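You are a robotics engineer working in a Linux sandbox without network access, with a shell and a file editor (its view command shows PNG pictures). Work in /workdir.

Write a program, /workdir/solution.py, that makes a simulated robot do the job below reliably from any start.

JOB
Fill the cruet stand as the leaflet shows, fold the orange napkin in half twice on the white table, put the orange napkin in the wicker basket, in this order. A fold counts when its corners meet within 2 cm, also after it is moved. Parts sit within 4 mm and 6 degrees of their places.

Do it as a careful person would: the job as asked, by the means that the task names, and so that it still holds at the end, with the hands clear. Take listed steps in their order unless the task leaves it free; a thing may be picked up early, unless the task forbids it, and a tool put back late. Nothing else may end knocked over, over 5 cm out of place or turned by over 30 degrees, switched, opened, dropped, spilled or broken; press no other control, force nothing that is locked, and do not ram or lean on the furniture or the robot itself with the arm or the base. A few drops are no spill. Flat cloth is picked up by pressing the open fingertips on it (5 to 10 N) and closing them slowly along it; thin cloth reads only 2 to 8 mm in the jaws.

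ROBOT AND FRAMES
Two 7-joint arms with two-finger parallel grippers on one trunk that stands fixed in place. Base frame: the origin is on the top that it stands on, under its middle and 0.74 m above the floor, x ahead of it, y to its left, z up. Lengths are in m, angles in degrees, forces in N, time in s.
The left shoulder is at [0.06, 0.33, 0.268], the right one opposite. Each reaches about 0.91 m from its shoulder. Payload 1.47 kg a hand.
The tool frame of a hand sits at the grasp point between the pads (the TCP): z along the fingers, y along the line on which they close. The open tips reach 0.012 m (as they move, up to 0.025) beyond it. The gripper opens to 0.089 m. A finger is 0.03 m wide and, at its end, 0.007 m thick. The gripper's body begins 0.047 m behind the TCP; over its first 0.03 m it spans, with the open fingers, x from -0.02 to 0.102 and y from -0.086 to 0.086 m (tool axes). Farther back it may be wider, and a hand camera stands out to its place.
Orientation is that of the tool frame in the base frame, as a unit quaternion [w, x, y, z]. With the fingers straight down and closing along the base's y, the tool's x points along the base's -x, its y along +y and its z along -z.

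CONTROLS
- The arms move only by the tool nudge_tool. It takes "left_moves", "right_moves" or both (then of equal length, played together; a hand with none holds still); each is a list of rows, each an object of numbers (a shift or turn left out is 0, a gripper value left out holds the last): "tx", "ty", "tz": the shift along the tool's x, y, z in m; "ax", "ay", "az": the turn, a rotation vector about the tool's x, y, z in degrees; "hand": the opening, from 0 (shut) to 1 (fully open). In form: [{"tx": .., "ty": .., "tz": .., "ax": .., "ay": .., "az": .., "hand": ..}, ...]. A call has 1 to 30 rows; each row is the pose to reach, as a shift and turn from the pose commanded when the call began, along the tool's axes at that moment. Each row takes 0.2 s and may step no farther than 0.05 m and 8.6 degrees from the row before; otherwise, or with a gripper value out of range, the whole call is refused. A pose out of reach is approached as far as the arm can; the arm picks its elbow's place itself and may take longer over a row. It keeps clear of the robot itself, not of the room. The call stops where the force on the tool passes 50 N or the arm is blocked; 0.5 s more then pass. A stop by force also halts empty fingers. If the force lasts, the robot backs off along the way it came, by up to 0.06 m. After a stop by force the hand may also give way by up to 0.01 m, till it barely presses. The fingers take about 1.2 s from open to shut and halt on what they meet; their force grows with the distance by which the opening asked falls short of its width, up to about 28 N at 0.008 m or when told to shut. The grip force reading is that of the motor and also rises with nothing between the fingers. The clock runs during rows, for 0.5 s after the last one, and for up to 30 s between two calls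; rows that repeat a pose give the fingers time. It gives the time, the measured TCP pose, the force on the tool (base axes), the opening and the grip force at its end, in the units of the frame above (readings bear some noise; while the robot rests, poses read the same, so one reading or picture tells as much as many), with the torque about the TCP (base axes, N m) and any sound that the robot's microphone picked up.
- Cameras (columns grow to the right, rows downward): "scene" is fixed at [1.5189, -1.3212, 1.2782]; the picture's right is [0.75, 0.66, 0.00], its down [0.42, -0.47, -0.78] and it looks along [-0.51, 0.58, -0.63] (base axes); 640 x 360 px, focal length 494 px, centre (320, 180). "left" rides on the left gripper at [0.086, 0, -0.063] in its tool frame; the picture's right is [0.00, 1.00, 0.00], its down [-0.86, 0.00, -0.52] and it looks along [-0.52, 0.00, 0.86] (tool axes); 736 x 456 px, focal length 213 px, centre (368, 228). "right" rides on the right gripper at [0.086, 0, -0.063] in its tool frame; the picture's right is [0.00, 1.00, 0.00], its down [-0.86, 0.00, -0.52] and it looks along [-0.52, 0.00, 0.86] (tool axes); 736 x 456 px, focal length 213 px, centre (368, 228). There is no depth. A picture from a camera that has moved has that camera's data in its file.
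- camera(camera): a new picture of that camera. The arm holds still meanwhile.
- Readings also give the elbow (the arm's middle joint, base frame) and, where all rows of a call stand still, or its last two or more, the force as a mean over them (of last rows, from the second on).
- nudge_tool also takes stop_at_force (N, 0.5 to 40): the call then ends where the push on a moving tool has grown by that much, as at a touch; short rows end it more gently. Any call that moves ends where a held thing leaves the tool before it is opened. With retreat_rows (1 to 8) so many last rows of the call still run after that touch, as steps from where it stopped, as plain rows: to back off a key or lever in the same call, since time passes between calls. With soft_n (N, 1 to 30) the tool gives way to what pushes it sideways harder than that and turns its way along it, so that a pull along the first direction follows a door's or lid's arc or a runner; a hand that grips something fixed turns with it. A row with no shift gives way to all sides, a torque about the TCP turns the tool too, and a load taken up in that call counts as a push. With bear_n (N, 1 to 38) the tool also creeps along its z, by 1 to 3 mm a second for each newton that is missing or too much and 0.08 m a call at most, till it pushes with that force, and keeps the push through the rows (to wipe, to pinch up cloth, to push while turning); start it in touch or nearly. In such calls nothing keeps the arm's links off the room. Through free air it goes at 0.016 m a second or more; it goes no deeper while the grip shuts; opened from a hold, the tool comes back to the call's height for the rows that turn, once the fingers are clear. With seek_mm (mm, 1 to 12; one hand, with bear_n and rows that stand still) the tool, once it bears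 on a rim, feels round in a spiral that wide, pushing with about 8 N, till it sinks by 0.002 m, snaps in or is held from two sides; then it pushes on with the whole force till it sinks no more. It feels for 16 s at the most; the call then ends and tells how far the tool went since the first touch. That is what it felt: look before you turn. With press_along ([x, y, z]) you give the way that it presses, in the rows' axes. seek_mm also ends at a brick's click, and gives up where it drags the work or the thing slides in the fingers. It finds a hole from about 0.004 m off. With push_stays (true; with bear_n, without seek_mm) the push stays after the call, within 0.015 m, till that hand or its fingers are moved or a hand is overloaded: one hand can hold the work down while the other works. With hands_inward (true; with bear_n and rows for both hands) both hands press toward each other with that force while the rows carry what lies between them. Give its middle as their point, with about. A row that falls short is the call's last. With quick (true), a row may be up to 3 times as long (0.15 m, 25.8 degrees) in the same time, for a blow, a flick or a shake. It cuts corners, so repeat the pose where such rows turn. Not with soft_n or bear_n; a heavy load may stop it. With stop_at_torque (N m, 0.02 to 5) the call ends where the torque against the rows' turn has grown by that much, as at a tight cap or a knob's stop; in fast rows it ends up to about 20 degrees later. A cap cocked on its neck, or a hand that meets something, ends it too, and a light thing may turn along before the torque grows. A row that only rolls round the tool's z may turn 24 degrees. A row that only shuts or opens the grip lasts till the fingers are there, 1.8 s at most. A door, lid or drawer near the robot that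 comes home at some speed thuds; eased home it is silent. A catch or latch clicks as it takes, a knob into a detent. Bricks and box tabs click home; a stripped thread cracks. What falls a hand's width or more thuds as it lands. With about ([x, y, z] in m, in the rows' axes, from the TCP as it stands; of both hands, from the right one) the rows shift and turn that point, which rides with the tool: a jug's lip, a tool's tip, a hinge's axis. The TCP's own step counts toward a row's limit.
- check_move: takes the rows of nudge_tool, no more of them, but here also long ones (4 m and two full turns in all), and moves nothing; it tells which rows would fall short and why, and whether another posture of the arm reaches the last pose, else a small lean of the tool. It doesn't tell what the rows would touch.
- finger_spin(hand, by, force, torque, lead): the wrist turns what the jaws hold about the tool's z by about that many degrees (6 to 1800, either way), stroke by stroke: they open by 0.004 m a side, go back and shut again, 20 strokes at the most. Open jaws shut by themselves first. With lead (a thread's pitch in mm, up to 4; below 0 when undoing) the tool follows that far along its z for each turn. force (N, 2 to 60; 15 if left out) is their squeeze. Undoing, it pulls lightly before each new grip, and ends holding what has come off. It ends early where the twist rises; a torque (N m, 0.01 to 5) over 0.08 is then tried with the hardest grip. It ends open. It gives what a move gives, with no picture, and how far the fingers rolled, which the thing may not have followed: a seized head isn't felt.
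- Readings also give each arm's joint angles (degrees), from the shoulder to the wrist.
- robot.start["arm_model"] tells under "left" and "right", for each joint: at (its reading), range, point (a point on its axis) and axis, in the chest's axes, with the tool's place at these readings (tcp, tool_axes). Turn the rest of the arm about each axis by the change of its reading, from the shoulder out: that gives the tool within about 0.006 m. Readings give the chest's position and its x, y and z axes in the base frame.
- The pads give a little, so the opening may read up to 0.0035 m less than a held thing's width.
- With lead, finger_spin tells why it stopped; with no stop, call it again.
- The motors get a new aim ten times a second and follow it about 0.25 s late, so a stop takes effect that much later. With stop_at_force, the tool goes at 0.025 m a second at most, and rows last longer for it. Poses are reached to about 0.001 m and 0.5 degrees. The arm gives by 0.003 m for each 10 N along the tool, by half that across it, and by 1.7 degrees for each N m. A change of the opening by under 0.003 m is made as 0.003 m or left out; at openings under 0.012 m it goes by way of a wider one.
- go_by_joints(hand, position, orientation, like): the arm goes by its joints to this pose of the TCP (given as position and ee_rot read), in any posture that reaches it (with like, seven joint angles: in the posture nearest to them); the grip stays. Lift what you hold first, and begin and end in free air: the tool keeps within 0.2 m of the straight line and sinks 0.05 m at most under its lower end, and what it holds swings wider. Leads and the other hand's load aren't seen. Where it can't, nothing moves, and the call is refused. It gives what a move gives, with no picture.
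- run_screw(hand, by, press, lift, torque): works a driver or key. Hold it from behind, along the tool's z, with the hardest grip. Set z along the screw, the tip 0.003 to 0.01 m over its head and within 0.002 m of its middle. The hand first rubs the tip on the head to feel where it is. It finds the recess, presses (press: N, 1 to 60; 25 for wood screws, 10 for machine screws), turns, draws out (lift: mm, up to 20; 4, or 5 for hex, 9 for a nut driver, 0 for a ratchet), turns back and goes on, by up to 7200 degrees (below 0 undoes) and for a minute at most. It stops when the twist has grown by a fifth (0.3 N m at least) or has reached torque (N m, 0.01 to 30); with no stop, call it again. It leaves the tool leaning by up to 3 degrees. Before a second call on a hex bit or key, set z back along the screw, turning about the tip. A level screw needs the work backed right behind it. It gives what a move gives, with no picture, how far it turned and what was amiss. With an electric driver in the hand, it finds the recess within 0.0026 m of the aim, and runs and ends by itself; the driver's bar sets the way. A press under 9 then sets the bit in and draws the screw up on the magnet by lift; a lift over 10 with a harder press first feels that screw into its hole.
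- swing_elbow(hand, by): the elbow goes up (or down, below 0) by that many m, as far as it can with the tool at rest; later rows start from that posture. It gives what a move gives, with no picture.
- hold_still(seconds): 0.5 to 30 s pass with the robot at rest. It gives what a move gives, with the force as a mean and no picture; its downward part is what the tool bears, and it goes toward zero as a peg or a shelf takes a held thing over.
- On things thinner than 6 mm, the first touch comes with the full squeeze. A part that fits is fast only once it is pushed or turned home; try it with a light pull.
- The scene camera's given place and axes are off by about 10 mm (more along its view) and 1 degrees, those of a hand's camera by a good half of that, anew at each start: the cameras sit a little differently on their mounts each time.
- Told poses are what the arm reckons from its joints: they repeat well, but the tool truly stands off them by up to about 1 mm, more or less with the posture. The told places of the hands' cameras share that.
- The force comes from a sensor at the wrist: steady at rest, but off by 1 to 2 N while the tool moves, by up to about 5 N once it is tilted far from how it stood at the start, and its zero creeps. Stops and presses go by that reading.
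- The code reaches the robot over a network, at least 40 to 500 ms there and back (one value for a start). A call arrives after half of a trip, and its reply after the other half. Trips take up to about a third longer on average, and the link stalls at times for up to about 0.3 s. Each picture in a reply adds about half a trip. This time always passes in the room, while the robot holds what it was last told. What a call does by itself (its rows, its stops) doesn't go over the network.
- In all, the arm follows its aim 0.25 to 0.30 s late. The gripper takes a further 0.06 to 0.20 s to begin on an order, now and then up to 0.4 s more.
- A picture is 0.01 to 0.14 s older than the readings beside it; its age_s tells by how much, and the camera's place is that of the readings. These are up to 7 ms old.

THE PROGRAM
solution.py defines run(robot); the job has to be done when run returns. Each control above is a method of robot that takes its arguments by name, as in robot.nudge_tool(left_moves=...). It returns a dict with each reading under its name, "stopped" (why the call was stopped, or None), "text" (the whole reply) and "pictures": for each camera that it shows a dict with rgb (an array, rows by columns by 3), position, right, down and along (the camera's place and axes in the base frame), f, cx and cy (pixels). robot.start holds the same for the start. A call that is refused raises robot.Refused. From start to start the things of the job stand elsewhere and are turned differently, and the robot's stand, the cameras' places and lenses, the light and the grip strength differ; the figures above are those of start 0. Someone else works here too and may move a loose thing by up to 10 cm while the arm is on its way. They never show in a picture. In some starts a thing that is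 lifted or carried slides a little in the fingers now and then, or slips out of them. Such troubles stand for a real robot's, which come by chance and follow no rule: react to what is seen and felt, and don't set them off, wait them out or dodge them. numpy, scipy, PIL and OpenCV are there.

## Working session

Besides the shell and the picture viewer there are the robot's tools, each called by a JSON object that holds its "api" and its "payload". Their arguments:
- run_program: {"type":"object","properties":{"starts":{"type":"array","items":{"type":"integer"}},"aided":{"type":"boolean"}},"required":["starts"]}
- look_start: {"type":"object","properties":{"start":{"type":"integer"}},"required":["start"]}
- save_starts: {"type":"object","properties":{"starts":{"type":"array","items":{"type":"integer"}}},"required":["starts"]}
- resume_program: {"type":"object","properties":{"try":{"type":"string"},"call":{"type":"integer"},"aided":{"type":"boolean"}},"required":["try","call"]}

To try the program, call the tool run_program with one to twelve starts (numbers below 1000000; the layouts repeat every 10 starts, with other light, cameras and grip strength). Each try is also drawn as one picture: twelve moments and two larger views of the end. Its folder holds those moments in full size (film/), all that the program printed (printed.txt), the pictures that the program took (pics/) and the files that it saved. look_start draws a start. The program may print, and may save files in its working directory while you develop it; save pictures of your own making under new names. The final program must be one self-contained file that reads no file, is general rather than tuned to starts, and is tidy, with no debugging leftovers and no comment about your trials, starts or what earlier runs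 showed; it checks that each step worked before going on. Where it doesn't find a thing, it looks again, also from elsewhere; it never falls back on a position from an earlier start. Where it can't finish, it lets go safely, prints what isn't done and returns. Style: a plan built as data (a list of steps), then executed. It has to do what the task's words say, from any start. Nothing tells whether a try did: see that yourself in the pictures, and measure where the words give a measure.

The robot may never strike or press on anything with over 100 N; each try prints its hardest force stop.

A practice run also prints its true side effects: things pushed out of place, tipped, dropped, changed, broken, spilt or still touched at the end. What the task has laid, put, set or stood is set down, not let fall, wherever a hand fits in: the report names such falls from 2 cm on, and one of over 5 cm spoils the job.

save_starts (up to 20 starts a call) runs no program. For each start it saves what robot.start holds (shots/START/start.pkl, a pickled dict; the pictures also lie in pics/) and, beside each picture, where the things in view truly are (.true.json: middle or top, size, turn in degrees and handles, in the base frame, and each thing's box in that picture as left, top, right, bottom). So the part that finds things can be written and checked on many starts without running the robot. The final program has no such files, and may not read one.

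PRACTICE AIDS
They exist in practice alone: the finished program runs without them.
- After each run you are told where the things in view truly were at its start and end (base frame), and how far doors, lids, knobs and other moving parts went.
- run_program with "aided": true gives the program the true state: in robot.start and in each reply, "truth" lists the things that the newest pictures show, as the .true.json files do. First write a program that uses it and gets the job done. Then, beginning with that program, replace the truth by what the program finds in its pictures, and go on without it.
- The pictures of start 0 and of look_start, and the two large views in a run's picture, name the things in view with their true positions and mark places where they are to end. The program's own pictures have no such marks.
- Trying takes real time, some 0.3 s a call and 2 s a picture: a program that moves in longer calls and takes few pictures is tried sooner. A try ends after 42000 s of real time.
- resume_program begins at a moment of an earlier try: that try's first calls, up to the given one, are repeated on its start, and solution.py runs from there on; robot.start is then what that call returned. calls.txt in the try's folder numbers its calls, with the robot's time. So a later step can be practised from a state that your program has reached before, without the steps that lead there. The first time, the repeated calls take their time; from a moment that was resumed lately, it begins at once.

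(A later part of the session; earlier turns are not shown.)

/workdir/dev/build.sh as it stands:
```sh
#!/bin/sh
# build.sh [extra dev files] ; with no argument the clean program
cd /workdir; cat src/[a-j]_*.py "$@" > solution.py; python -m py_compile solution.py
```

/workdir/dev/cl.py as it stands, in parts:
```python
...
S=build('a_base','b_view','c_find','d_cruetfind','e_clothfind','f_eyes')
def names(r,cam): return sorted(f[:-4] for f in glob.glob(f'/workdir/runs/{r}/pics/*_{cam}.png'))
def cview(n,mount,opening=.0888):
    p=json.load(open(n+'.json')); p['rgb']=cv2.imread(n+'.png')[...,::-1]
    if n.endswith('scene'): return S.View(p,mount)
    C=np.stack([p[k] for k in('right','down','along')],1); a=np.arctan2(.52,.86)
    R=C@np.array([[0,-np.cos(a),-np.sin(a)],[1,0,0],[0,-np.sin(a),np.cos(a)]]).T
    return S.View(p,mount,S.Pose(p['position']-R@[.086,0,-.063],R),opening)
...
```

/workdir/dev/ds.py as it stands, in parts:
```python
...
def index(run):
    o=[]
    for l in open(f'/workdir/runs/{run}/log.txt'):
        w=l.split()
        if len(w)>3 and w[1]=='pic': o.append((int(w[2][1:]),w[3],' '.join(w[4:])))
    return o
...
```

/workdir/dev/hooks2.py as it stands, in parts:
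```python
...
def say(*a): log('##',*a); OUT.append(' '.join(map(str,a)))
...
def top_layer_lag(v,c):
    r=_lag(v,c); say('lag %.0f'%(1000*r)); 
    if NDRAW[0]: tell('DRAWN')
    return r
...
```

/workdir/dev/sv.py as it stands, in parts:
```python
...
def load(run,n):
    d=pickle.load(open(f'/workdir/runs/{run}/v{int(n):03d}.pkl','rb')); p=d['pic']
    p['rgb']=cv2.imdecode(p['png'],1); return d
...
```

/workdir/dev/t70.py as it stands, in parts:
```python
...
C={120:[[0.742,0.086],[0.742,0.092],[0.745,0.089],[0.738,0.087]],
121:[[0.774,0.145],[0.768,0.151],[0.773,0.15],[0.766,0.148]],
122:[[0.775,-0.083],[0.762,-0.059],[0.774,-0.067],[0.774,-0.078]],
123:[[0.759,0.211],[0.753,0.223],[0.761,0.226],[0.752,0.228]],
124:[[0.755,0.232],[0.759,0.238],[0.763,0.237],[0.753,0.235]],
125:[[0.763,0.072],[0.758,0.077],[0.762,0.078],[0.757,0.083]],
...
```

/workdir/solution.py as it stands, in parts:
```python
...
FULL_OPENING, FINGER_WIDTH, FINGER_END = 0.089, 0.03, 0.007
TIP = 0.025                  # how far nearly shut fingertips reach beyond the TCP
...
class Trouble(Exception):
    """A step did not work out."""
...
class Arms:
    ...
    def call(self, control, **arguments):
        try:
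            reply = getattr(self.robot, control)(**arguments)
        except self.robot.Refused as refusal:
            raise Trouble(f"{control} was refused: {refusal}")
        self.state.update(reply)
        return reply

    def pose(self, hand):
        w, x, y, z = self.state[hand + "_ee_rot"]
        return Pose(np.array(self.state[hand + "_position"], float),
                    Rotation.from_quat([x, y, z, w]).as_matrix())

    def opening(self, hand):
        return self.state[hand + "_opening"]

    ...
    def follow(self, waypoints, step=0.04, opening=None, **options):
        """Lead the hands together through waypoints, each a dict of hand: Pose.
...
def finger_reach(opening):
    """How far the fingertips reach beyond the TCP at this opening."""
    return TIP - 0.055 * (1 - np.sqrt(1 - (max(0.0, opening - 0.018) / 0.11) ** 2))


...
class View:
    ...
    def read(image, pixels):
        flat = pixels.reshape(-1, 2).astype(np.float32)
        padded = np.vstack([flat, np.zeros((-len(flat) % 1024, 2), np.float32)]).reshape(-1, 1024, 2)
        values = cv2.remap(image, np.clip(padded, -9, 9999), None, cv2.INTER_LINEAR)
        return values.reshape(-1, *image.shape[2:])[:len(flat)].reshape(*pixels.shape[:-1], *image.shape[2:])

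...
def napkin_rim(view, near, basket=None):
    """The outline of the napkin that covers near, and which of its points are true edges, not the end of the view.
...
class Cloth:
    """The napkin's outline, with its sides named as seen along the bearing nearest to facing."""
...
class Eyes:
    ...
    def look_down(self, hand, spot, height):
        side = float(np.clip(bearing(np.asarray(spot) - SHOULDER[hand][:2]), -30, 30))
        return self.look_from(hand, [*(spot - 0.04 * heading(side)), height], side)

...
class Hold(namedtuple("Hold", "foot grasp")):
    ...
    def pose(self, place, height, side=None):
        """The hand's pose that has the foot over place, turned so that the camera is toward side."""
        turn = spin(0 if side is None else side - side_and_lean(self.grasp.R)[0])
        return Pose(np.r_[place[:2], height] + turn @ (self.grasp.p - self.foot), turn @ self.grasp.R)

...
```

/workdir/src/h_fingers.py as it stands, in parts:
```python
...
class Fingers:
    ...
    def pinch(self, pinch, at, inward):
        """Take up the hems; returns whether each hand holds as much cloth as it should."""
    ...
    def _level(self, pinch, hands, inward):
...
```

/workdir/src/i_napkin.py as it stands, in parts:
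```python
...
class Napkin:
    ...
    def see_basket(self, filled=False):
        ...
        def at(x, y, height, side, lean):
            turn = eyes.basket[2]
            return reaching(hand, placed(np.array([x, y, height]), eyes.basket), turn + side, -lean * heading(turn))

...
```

```bash
cd /workdir && dev/build.sh dev/hooks2.py && (cd dev && timeout 250 python mock30.py 5 2>&1 | tail -2 | cut -c1-300); dev/build.sh && awk 'length>120' solution.py | wc -l && cp solution.py dev/sol_101.py && grep -n "open(\|pickle\|imwrite\|truth\|VAR\|say(" solution.py | head; diff dev/sol_094.py solution.py
```

```text
5 207 60 387 4s OK o 4.0 4.0  o 4.0  o 4.0 {'slides': [[0.389, 0.278, -27.324], [0.44, 0.295, 0.0], [0.665, 0.282, 48.0]]}
0
747a748,750
> STRIPES, FIRST_STRIPE = 0.0315, 0.024   # the spacing of its stripes, and how far the first runs from the hem
> 
> 
811a815,832
>     def notch(self, ahead, left):
>         """How far the outline is cut back at that corner, as it is where the layers' corners lie apart."""
>         local = self.rim @ (self.axes * [ahead, left])
>         near = local[np.abs(local - local[local.sum(1).argmax()]).max(1) < 0.03]
>         return np.linalg.norm(near - near.max(0), axis=1).min()
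> 
> 
> def top_layer_lag(view, cloth):
>     """How far the folded napkin's top layer ends short of its left hem, going by where its stripes run."""
>     local = cloth.rim @ cloth.axes
>     corner = cloth.corner(1, 1) @ cloth.axes
>     hem = local[local[:, 0] > corner[0] - 0.03, 1].max()
>     depths = np.arange(0.035, 0.035 + 2 * STRIPES, 0.001)
>     points = [[(corner[0] - aside, hem - depth, 0.008) for aside in np.arange(0.012, 0.045, 0.001)] for depth in depths]
>     light = view.at(view.light, np.array(points) @ spin(cloth.turn).T).mean(1)
>     wave = (light - light.mean()) @ np.exp(2j * np.pi * (depths - FIRST_STRIPE) / STRIPES)
>     return (np.angle(wave) / (2 * np.pi) * STRIPES + 0.005) % STRIPES - 0.005
> 
1342a1364
> TOP_LAYER = Pinch(0.065, -0.004, 0.002, 4, (-0.4, 0.4), 1.0, None)
1483a1506,1519
>     def draw_top_layer(self, hand, hem, side, by):
>         """One finger pins the lower layers at their left hem while the other draws the top layer toward it."""
>         arms, pinch, inward = self.arms, TOP_LAYER, heading(side - 90)
>         at = self.poise(pinch, {hand: hem}, inward, side)
>         arms.grip([hand], pinch.depth + pinch.outside)
>         arms.follow([at(0.016 + finger_reach(arms.opening(hand)) - TIP)], step=0.012)
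>         self._level(pinch, [hand], inward)
>         start, sense = arms.opening(hand), np.sign(arms.pose(hand).R[:2, 1] @ inward)
>         rows = [{"ty": sense * (opening - start) / 2, "tz": finger_reach(start) - finger_reach(opening),
>                  "hand": opening / FULL_OPENING} for opening in np.linspace(start, start - by, 6)[1:]]
>         arms.call("nudge_tool", **{hand + "_moves": rows + rows[-1:] * 3}, bear_n=pinch.bear)
>         arms.release([{hand: shifted(arms.pose(hand), UP * 0.03)}], step=0.008)
>         arms.rise(hand, 0.1)
> 
1508a1545,1547
> CORNERS_MEET = 0.02
> LAG_LEFT_ALONE = 0.012       # how far the top layer may end short of the others before it is drawn out
> DRAW_SLANT = 15              # it is drawn a little backward, since it also slips forward
1676c1715,1725
<         self._check_size(self.see(), (NAPKIN_HALF, 2 * NAPKIN_HALF))
---
>         cloth = self.see()
>         if cloth.notch(1, 1) > 0.01:
>             self._wipe_left(cloth, cloth.corner(1, 1) - cloth.axes @ [0.03, 0.035])
>             cloth = self.see()
>         self._check_size(cloth, (NAPKIN_HALF, 2 * NAPKIN_HALF))
> 
>     def _wipe_left(self, cloth, over):
>         """Wipe the top of the napkin toward its left end, to take out a pleat that keeps its corners apart."""
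>         inward = heading(cloth.turn - 90)
>         self.arms.glide({self.hand: reaching(self.hand, np.r_[over + inward * 0.06, 0.1], cloth.turn)})
>         self.fingers.smooth_out({self.hand: over}, inward, cloth.turn)
1708c1757
<         """Check that the ends meet, after wiping out a pleat that keeps them apart; returns the napkin."""
---
>         """Check that the ends meet, after a wipe if need be; returns the napkin."""
1711,1714c1760
<             inward = heading(cloth.turn - 90)
<             hem = cloth.middle - inward * (cloth.size[1] / 2 - 0.025)
<             self.arms.glide({self.hand: reaching(self.hand, np.r_[hem + inward * 0.06, 0.1], cloth.turn)})
<             self.fingers.smooth_out({self.hand: hem}, inward, cloth.turn)
---
>             self._wipe_left(cloth, cloth.middle + cloth.axes[:, 1] * (cloth.size[1] / 2 - 0.025))
1768a1815,1833
>     def square_up(self):
>         """Check that the corners still meet, and draw the top layer back out if it has slipped."""
>         basket = self.eyes.basket
>         for attempt in range(3):
>             view = self.eyes.look_down(self.hand, basket[:2], 0.2)
>             rim, _ = napkin_rim(view, basket[:2])
>             if rim is None:
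>                 raise Trouble("the napkin does not show in the basket")
>             cloth = Cloth(rim, basket[2])
>             lag, corner = top_layer_lag(view, cloth), cloth.corner(1, 1)
>             side = bearing(corner - cloth.corner(-1, 1))
>             hem = corner - 0.04 * heading(side)
>             room = -box_distance((hem - basket[:2])[None] @ spin(basket[2])[:2, :2], BASKET_HALF)[0]
>             if lag < LAG_LEFT_ALONE or room < 0.03 or attempt == 2:
>                 break
>             self.fingers.draw_top_layer(self.hand, hem, side + DRAW_SLANT, min(lag + 0.002, 0.018))
>         if lag > CORNERS_MEET:
>             raise Trouble("the napkin's top layer has slipped")
> 
1783c1848,1849
<             Step("put the napkin in the basket", napkin.put_in_basket)]
---
>             Step("put the napkin in the basket", napkin.put_in_basket),
>             Step("leave the napkin's corners together", napkin.square_up)]
```

```bash
cd /workdir && sed -n '/    def follow/,/    def arc/p' src/a_base.py; sed -n '/    def release/,/    def raise_elbow/p' src/a_base.py; grep -n "stop_at_force" src/*.py | cut -c1-170; grep -n "draw_top_layer" runs/099_start73/log.txt runs/100_start74/log.txt | cut -c1-200
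```

```text
    def follow(self, waypoints, step=0.04, opening=None, **options):
        """Lead the hands together through waypoints, each a dict of hand: Pose.

        Returns whether a touch that was asked for (stop_at_force) ended the move.
        """
        last = {hand: self.pose(hand) for hand in waypoints[0]}
        path = []
        for waypoint in waypoints:
            count = max(rows_needed(last[h], waypoint[h], step) for h in last)
            legs = {h: between(last[h], waypoint[h], count) for h in last}
            path += [{h: legs[h][k] for h in last} for k in range(count)]
            last = waypoint
        for part in np.array_split(np.arange(len(path)), -(-len(path) // 20)):
            moves = {h + "_moves": [self._row(h, path[k][h], opening) for k in part] for h in last}
            stopped = self.call("nudge_tool", **moves, **options)["stopped"]
            if stopped and "left the tool" in stopped:
                raise Slipped(stopped)
            if stopped and "as was asked" in stopped:
                return True
            if stopped:
                raise Trouble(stopped)
        for hand, goal in last.items():
            if np.linalg.norm(self.pose(hand).p - goal.p) > 0.015:
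                raise Trouble(f"the {hand} hand fell short of its goal")
        return False

    def move(self, hand, *poses, **options):
        return self.follow([{hand: pose} for pose in poses], **options)

    def arc(self, hand, goal, count=8):
    def release(self, waypoints, **options):
        """Follow waypoints with hands that are meant to hold nothing."""
        try:
            self.follow(waypoints, **options)
        except Slipped:
            self.follow(waypoints[-1:], **options)

    def rise(self, hand, height, opening=None):
        """Bring the fingertips straight up to at least this height."""
        now = self.pose(hand)
        tip = tip_of(now)
        if tip[2] < height - 0.005:
            top = shifted(now, UP * (height - tip[2]))
            if not within_reach(hand, top):
                top = reaching(hand, tip_of(top), *side_and_lean(now.R))
            first = shifted(now, UP * min(0.05, height - tip[2]))
            self.release([{hand: first}, {hand: top}], step=0.025, opening=opening)

    def grip(self, hands, opening):
        row = {"hand": min(1.0, opening / FULL_OPENING)}
        self.call("nudge_tool", **{hand + "_moves": [row] for hand in hands})

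    def raise_elbow(self, hand):
src/a_base.py:188:        Returns whether a touch that was asked for (stop_at_force) ended the move.
src/g_cruets.py:229:        arms.move(hand, shifted(expected, UP * 0.09), stop_at_force=8)
src/g_cruets.py:236:        arms.move(hand, shifted(grasp, UP * 0.06), grasp, step=0.01, stop_at_force=4)
src/g_cruets.py:253:        arms.move(hand, shifted(goal, -UP * 0.015), step=0.01, stop_at_force=3)
src/g_cruets.py:278:        if arms.move(hand, shifted(grasp, UP * 0.062), stop_at_force=8):
src/g_cruets.py:288:        if arms.move(hand, shifted(grasp, UP * 0.05), grasp, step=0.01, stop_at_force=5):
src/g_cruets.py:352:            arms.move(hand, hold.pose(aim, BOARD_TOP - 0.005, stand[2]), step=0.01, stop_at_force=3)
src/g_cruets.py:367:        self.arms.move(self.hand, hold.pose(place, -0.005, side), step=0.01, stop_at_force=3)
src/j_plan.py:26:                arms.move(hand, shifted(now, -UP * max(0.0, tip_of(now)[2] - 0.01)), step=0.01, stop_at_force=3)
runs/099_start73/log.txt:4:3 268.1 square_up/draw_top_layer/poise/glide   L8 [0.752, 0.1714, 0.2063] F[0.1, 0.2, -0.7] M[-0.03, 0.01, -0.01] o0.0608 g0.0 J[19.3, 50.6, -14.1, 48.2, 11.4, 76.2, 26.5]  
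runs/099_start73/log.txt:5:4 270.4 square_up/draw_top_layer/poise   L5 [0.755, 0.1707, 0.0873] F[0.2, 0.1, -0.2] M[-0.02, 0.02, 0.01] o0.0608 g0.0 J[18.7, 59.2, -12.4, 51.3, 11.9, 67.8, 25.6]  
runs/099_start73/log.txt:6:5 272.0 square_up/draw_top_layer   L1 [0.7542, 0.1716, 0.0857] F[0.2, 0.3, 0.1] M[-0.06, 0.03, 0.01] o0.0608 g0.1 J[18.7, 59.0, -12.4, 52.0, 11.9, 67.4, 25.5]  
runs/099_start73/log.txt:7:6 273.6 square_up/draw_top_layer   L5 [0.7539, 0.1704, 0.0375] F[0.1, -0.1, 0.0] M[0.01, 0.01, 0.0] o0.0608 g0.0 J[20.0, 62.6, -14.3, 53.8, 14.7, 62.4, 24.3]  
runs/099_start73/log.txt:8:7 275.4 square_up/draw_top_layer/_level  {'bear_n': 4, 'push_stays': True} L6 [0.7551, 0.1698, 0.028] F[-0.6, 0.4, 3.1] M[0.04, 0.11, 0.01] o0.0612 g0.7 J[19.9, 63.9, -14.2,
runs/099_start73/log.txt:9:8 276.8 square_up/draw_top_layer/_level  {'bear_n': 4, 'push_stays': True} L4 [0.7551, 0.1702, 0.0277] F[-0.3, 0.2, 3.3] M[0.02, 0.11, 0.01] o0.0612 g0.6 J[20.0, 63.9, -14.3
runs/099_start73/log.txt:10:9 279.0 square_up/draw_top_layer  {'bear_n': 4} L8 [0.7533, 0.1785, 0.0302] F[0.1, -0.4, 4.2] M[0.02, 0.08, 0.01] o0.042 g0.2 J[19.6, 62.2, -14.2, 55.9, 14.8, 60.6, 23.3]  
runs/099_start73/log.txt:11:10 280.6 square_up/draw_top_layer   L4 [0.7521, 0.1787, 0.056] F[0.2, 0.1, -0.1] M[-0.02, 0.03, 0.01] o0.0416 g0.0 J[19.6, 59.9, -14.4, 55.7, 14.3, 63.3, 23.6]  
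runs/099_start73/log.txt:12:11 282.0 square_up/draw_top_layer/rise   L4 [0.7517, 0.1788, 0.1251] F[0.2, 0.1, -0.4] M[-0.02, 0.03, 0.0] o0.0416 g0.1 J[19.2, 56.0, -14.6, 51.3, 13.2, 71.4, 24.4]  
runs/100_start74/log.txt:4:3 269.4 square_up/draw_top_layer/poise/glide   L8 [0.7244, 0.2056, 0.2041] F[-0.5, 0.1, 0.0] M[-0.02, -0.09, 0.0] o0.0608 g0.0 J[17.1, 47.1, -13.1, 52.9, 9.8, 80.7, 29.8]  
runs/100_start74/log.txt:5:4 270.9 square_up/draw_top_layer/poise   L4 [0.7246, 0.2051, 0.0859] F[-0.3, 0.3, 0.5] M[-0.05, -0.06, 0.0] o0.0608 g0.0 J[17.3, 49.7, -11.5, 68.1, 11.7, 62.2, 27.7]  
runs/100_start74/log.txt:6:5 271.7 square_up/draw_top_layer   L1 [0.7244, 0.2054, 0.0856] F[-0.5, 0.0, 0.2] M[0.0, -0.07, -0.01] o0.0608 g0.0 J[17.3, 49.7, -11.5, 68.2, 11.6, 62.1, 27.7]  
runs/100_start74/log.txt:7:6 273.3 square_up/draw_top_layer   L5 [0.7247, 0.2059, 0.0371] F[-0.4, -0.5, 0.3] M[0.07, -0.07, 0.0] o0.0608 g0.1 J[17.0, 53.8, -10.8, 69.1, 12.1, 57.3, 27.1]  
runs/100_start74/log.txt:8:7 275.2 square_up/draw_top_layer/_level  {'bear_n': 4, 'push_stays': True} L6 [0.7256, 0.2051, 0.028] F[-1.7, -0.2, 4.2] M[0.12, -0.01, 0.01] o0.0608 g0.1 J[17.0, 54.9, -10.
runs/100_start74/log.txt:9:8 276.6 square_up/draw_top_layer/_level  {'bear_n': 4, 'push_stays': True} L4 [0.7257, 0.2051, 0.028] F[-1.5, -0.3, 4.2] M[0.12, -0.01, 0.01] o0.0608 g1.0 J[17.0, 54.9, -10.
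runs/100_start74/log.txt:10:9 278.0 square_up/draw_top_layer/_level  {'bear_n': 4, 'push_stays': True} L4 [0.7258, 0.2052, 0.0278] F[-1.3, -0.6, 4.1] M[0.05, -0.05, -0.01] o0.0608 g0.9 J[17.1, 55.2, -
runs/100_start74/log.txt:11:10 280.3 square_up/draw_top_layer  {'bear_n': 4} L8 [0.7233, 0.2112, 0.0304] F[-0.6, -1.5, 4.3] M[-0.01, -0.16, 0.0] o0.0456 g1.2 J[17.0, 54.0, -11.0, 69.9, 11.7, 56.4, 27.
runs/100_start74/log.txt:12:11 281.7 square_up/draw_top_layer   L4 [0.7223, 0.2125, 0.058] F[-0.4, -0.1, -0.3] M[0.0, -0.06, -0.01] o0.0452 g0.0 J[17.0, 51.4, -11.3, 69.8, 11.2, 59.3, 27.2]  
runs/100_start74/log.txt:13:12 283.1 square_up/draw_top_layer/rise   L4 [0.7219, 0.2127, 0.1241] F[-0.6, 0.0, -0.2] M[-0.01, -0.1, -0.01] o0.0452 g0.1 J[16.9, 47.0, -11.7, 66.3, 10.2, 67.2, 27.9]  
```

```bash
cd /workdir && python - <<'E'
f='src/h_fingers.py'; s=open(f).read()
old='''        arms.follow([at(0.016 + finger_reach(arms.opening(hand)) - TIP)], step=0.012)
        self._level(pinch, [hand], inward)
        start, sense = arms.opening(hand), np.sign(arms.pose(hand).R[:2, 1] @ inward)
        rows = [{"ty": sense * (opening - start) / 2, "tz": finger_reach(start) - finger_reach(opening),
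                 "hand": opening / FULL_OPENING} for opening in np.linspace(start, start - by, 6)[1:]]
        arms.call("nudge_tool", **{hand + "_moves": rows + rows[-1:] * 3}, bear_n=pinch.bear)
'''
new='''        if not arms.follow([at(0.016 + finger_reach(arms.opening(hand)) - TIP)], step=0.012, stop_at_force=5):
            self._level(pinch, [hand], inward)
            start, sense = arms.opening(hand), np.sign(arms.pose(hand).R[:2, 1] @ inward)
            rows = [{"ty": sense * (opening - start) / 2, "tz": finger_reach(start) - finger_reach(opening),
                     "hand": opening / FULL_OPENING} for opening in np.linspace(start, start - by, 6)[1:]]
            arms.call("nudge_tool", **{hand + "_moves": rows + rows[-1:] * 3}, bear_n=pinch.bear)
'''
assert old in s; open(f,'w').write(s.replace(old,new))
f='src/i_napkin.py'; s=open(f).read()
old=s[s.index("        basket = self.eyes.basket\n        for attempt in range(3):"):s.index("            lag, corner = top_layer_lag")]
new='''        for attempt in range(3):
            view, cloth = self._see_in_basket()
            basket = self.eyes.basket
'''
s=s.replace(old,new)
old='''            raise Trouble("the napkin's top layer has slipped")
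'''
new=old+'''
    def _see_in_basket(self):
        """A view down into the basket, and the napkin in it."""
        for height in (0.2, 0.23, 0.26):
            basket = self.eyes.basket
            view = self.eyes.look_down(self.hand, basket[:2], height)
            rim, true_edge = napkin_rim(view, basket[:2])
            if rim is not None and true_edge.all():
                return view, Cloth(rim, basket[2])
            self.see_basket(filled=True)
        raise Trouble("the napkin does not show in the basket")
'''
assert old in s; open(f,'w').write(s.replace(old,new))
E
cd dev && python - <<'E'
from cl import *
import pickle
from t70 import C
M=pickle.load(open('m094.pkl','rb'))
for s,c in C.items():
    V=cview(names(f'094_start{s}','left')[-1],M[s][0]); c=np.array(c)
    rim,t=S.napkin_rim(V,c.mean(0)-[.07,.09]); cl=S.Cloth(rim,0)
    print(s,bool(t.all()),'lag %.0f'%(1000*S.top_layer_lag(V,cl)),end=' | ')
E
cd .. && dev/build.sh dev/hooks2.py && (cd dev && timeout 250 python mock30.py 5 2>&1 | tail -2 | cut -c1-300); dev/build.sh && awk 'length>120' solution.py | wc -l && cp solution.py dev/sol_101.py && grep -c "VAR\|say(\|pickle" solution.py; sed -n '/def square_up/,/^# ---/p' solution.py
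```

```text
120 True lag 6 | 121 True lag 6 | 122 True lag 22 | 123 True lag 18 | 124 True lag 6 | 125 True lag 10 | 126 True lag 4 | 127 True lag 17 | 128 True lag 5 | 129 True lag 4 | 5 207 60 387 4s OK o 4.0 4.0  o 4.0  o 4.0 {'slides': [[0.389, 0.278, -27.324], [0.44, 0.295, 0.0], [0.665, 0.282, 48.0]]}
0
0
    def square_up(self):
        """Check that the corners still meet, and draw the top layer back out if it has slipped."""
        for attempt in range(3):
            view, cloth = self._see_in_basket()
            basket = self.eyes.basket
            lag, corner = top_layer_lag(view, cloth), cloth.corner(1, 1)
            side = bearing(corner - cloth.corner(-1, 1))
            hem = corner - 0.04 * heading(side)
            room = -box_distance((hem - basket[:2])[None] @ spin(basket[2])[:2, :2], BASKET_HALF)[0]
            if lag < LAG_LEFT_ALONE or room < 0.03 or attempt == 2:
                break
            self.fingers.draw_top_layer(self.hand, hem, side + DRAW_SLANT, min(lag + 0.002, 0.018))
        if lag > CORNERS_MEET:
            raise Trouble("the napkin's top layer has slipped")

    def _see_in_basket(self):
        """A view down into the basket, and the napkin in it."""
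        for height in (0.2, 0.23, 0.26):
            basket = self.eyes.basket
            view = self.eyes.look_down(self.hand, basket[:2], height)
            rim, true_edge = napkin_rim(view, basket[:2])
            if rim is not None and true_edge.all():
                return view, Cloth(rim, basket[2])
            self.see_basket(filled=True)
        raise Trouble("the napkin does not show in the basket")


# ------------------------------------------------------------------ the plan
```

```bash
cd /workdir && cmp solution.py dev/sol_101.py && echo same && ls runs | tail -3
```

```text
same
098_start74
099_start73
100_start74
```

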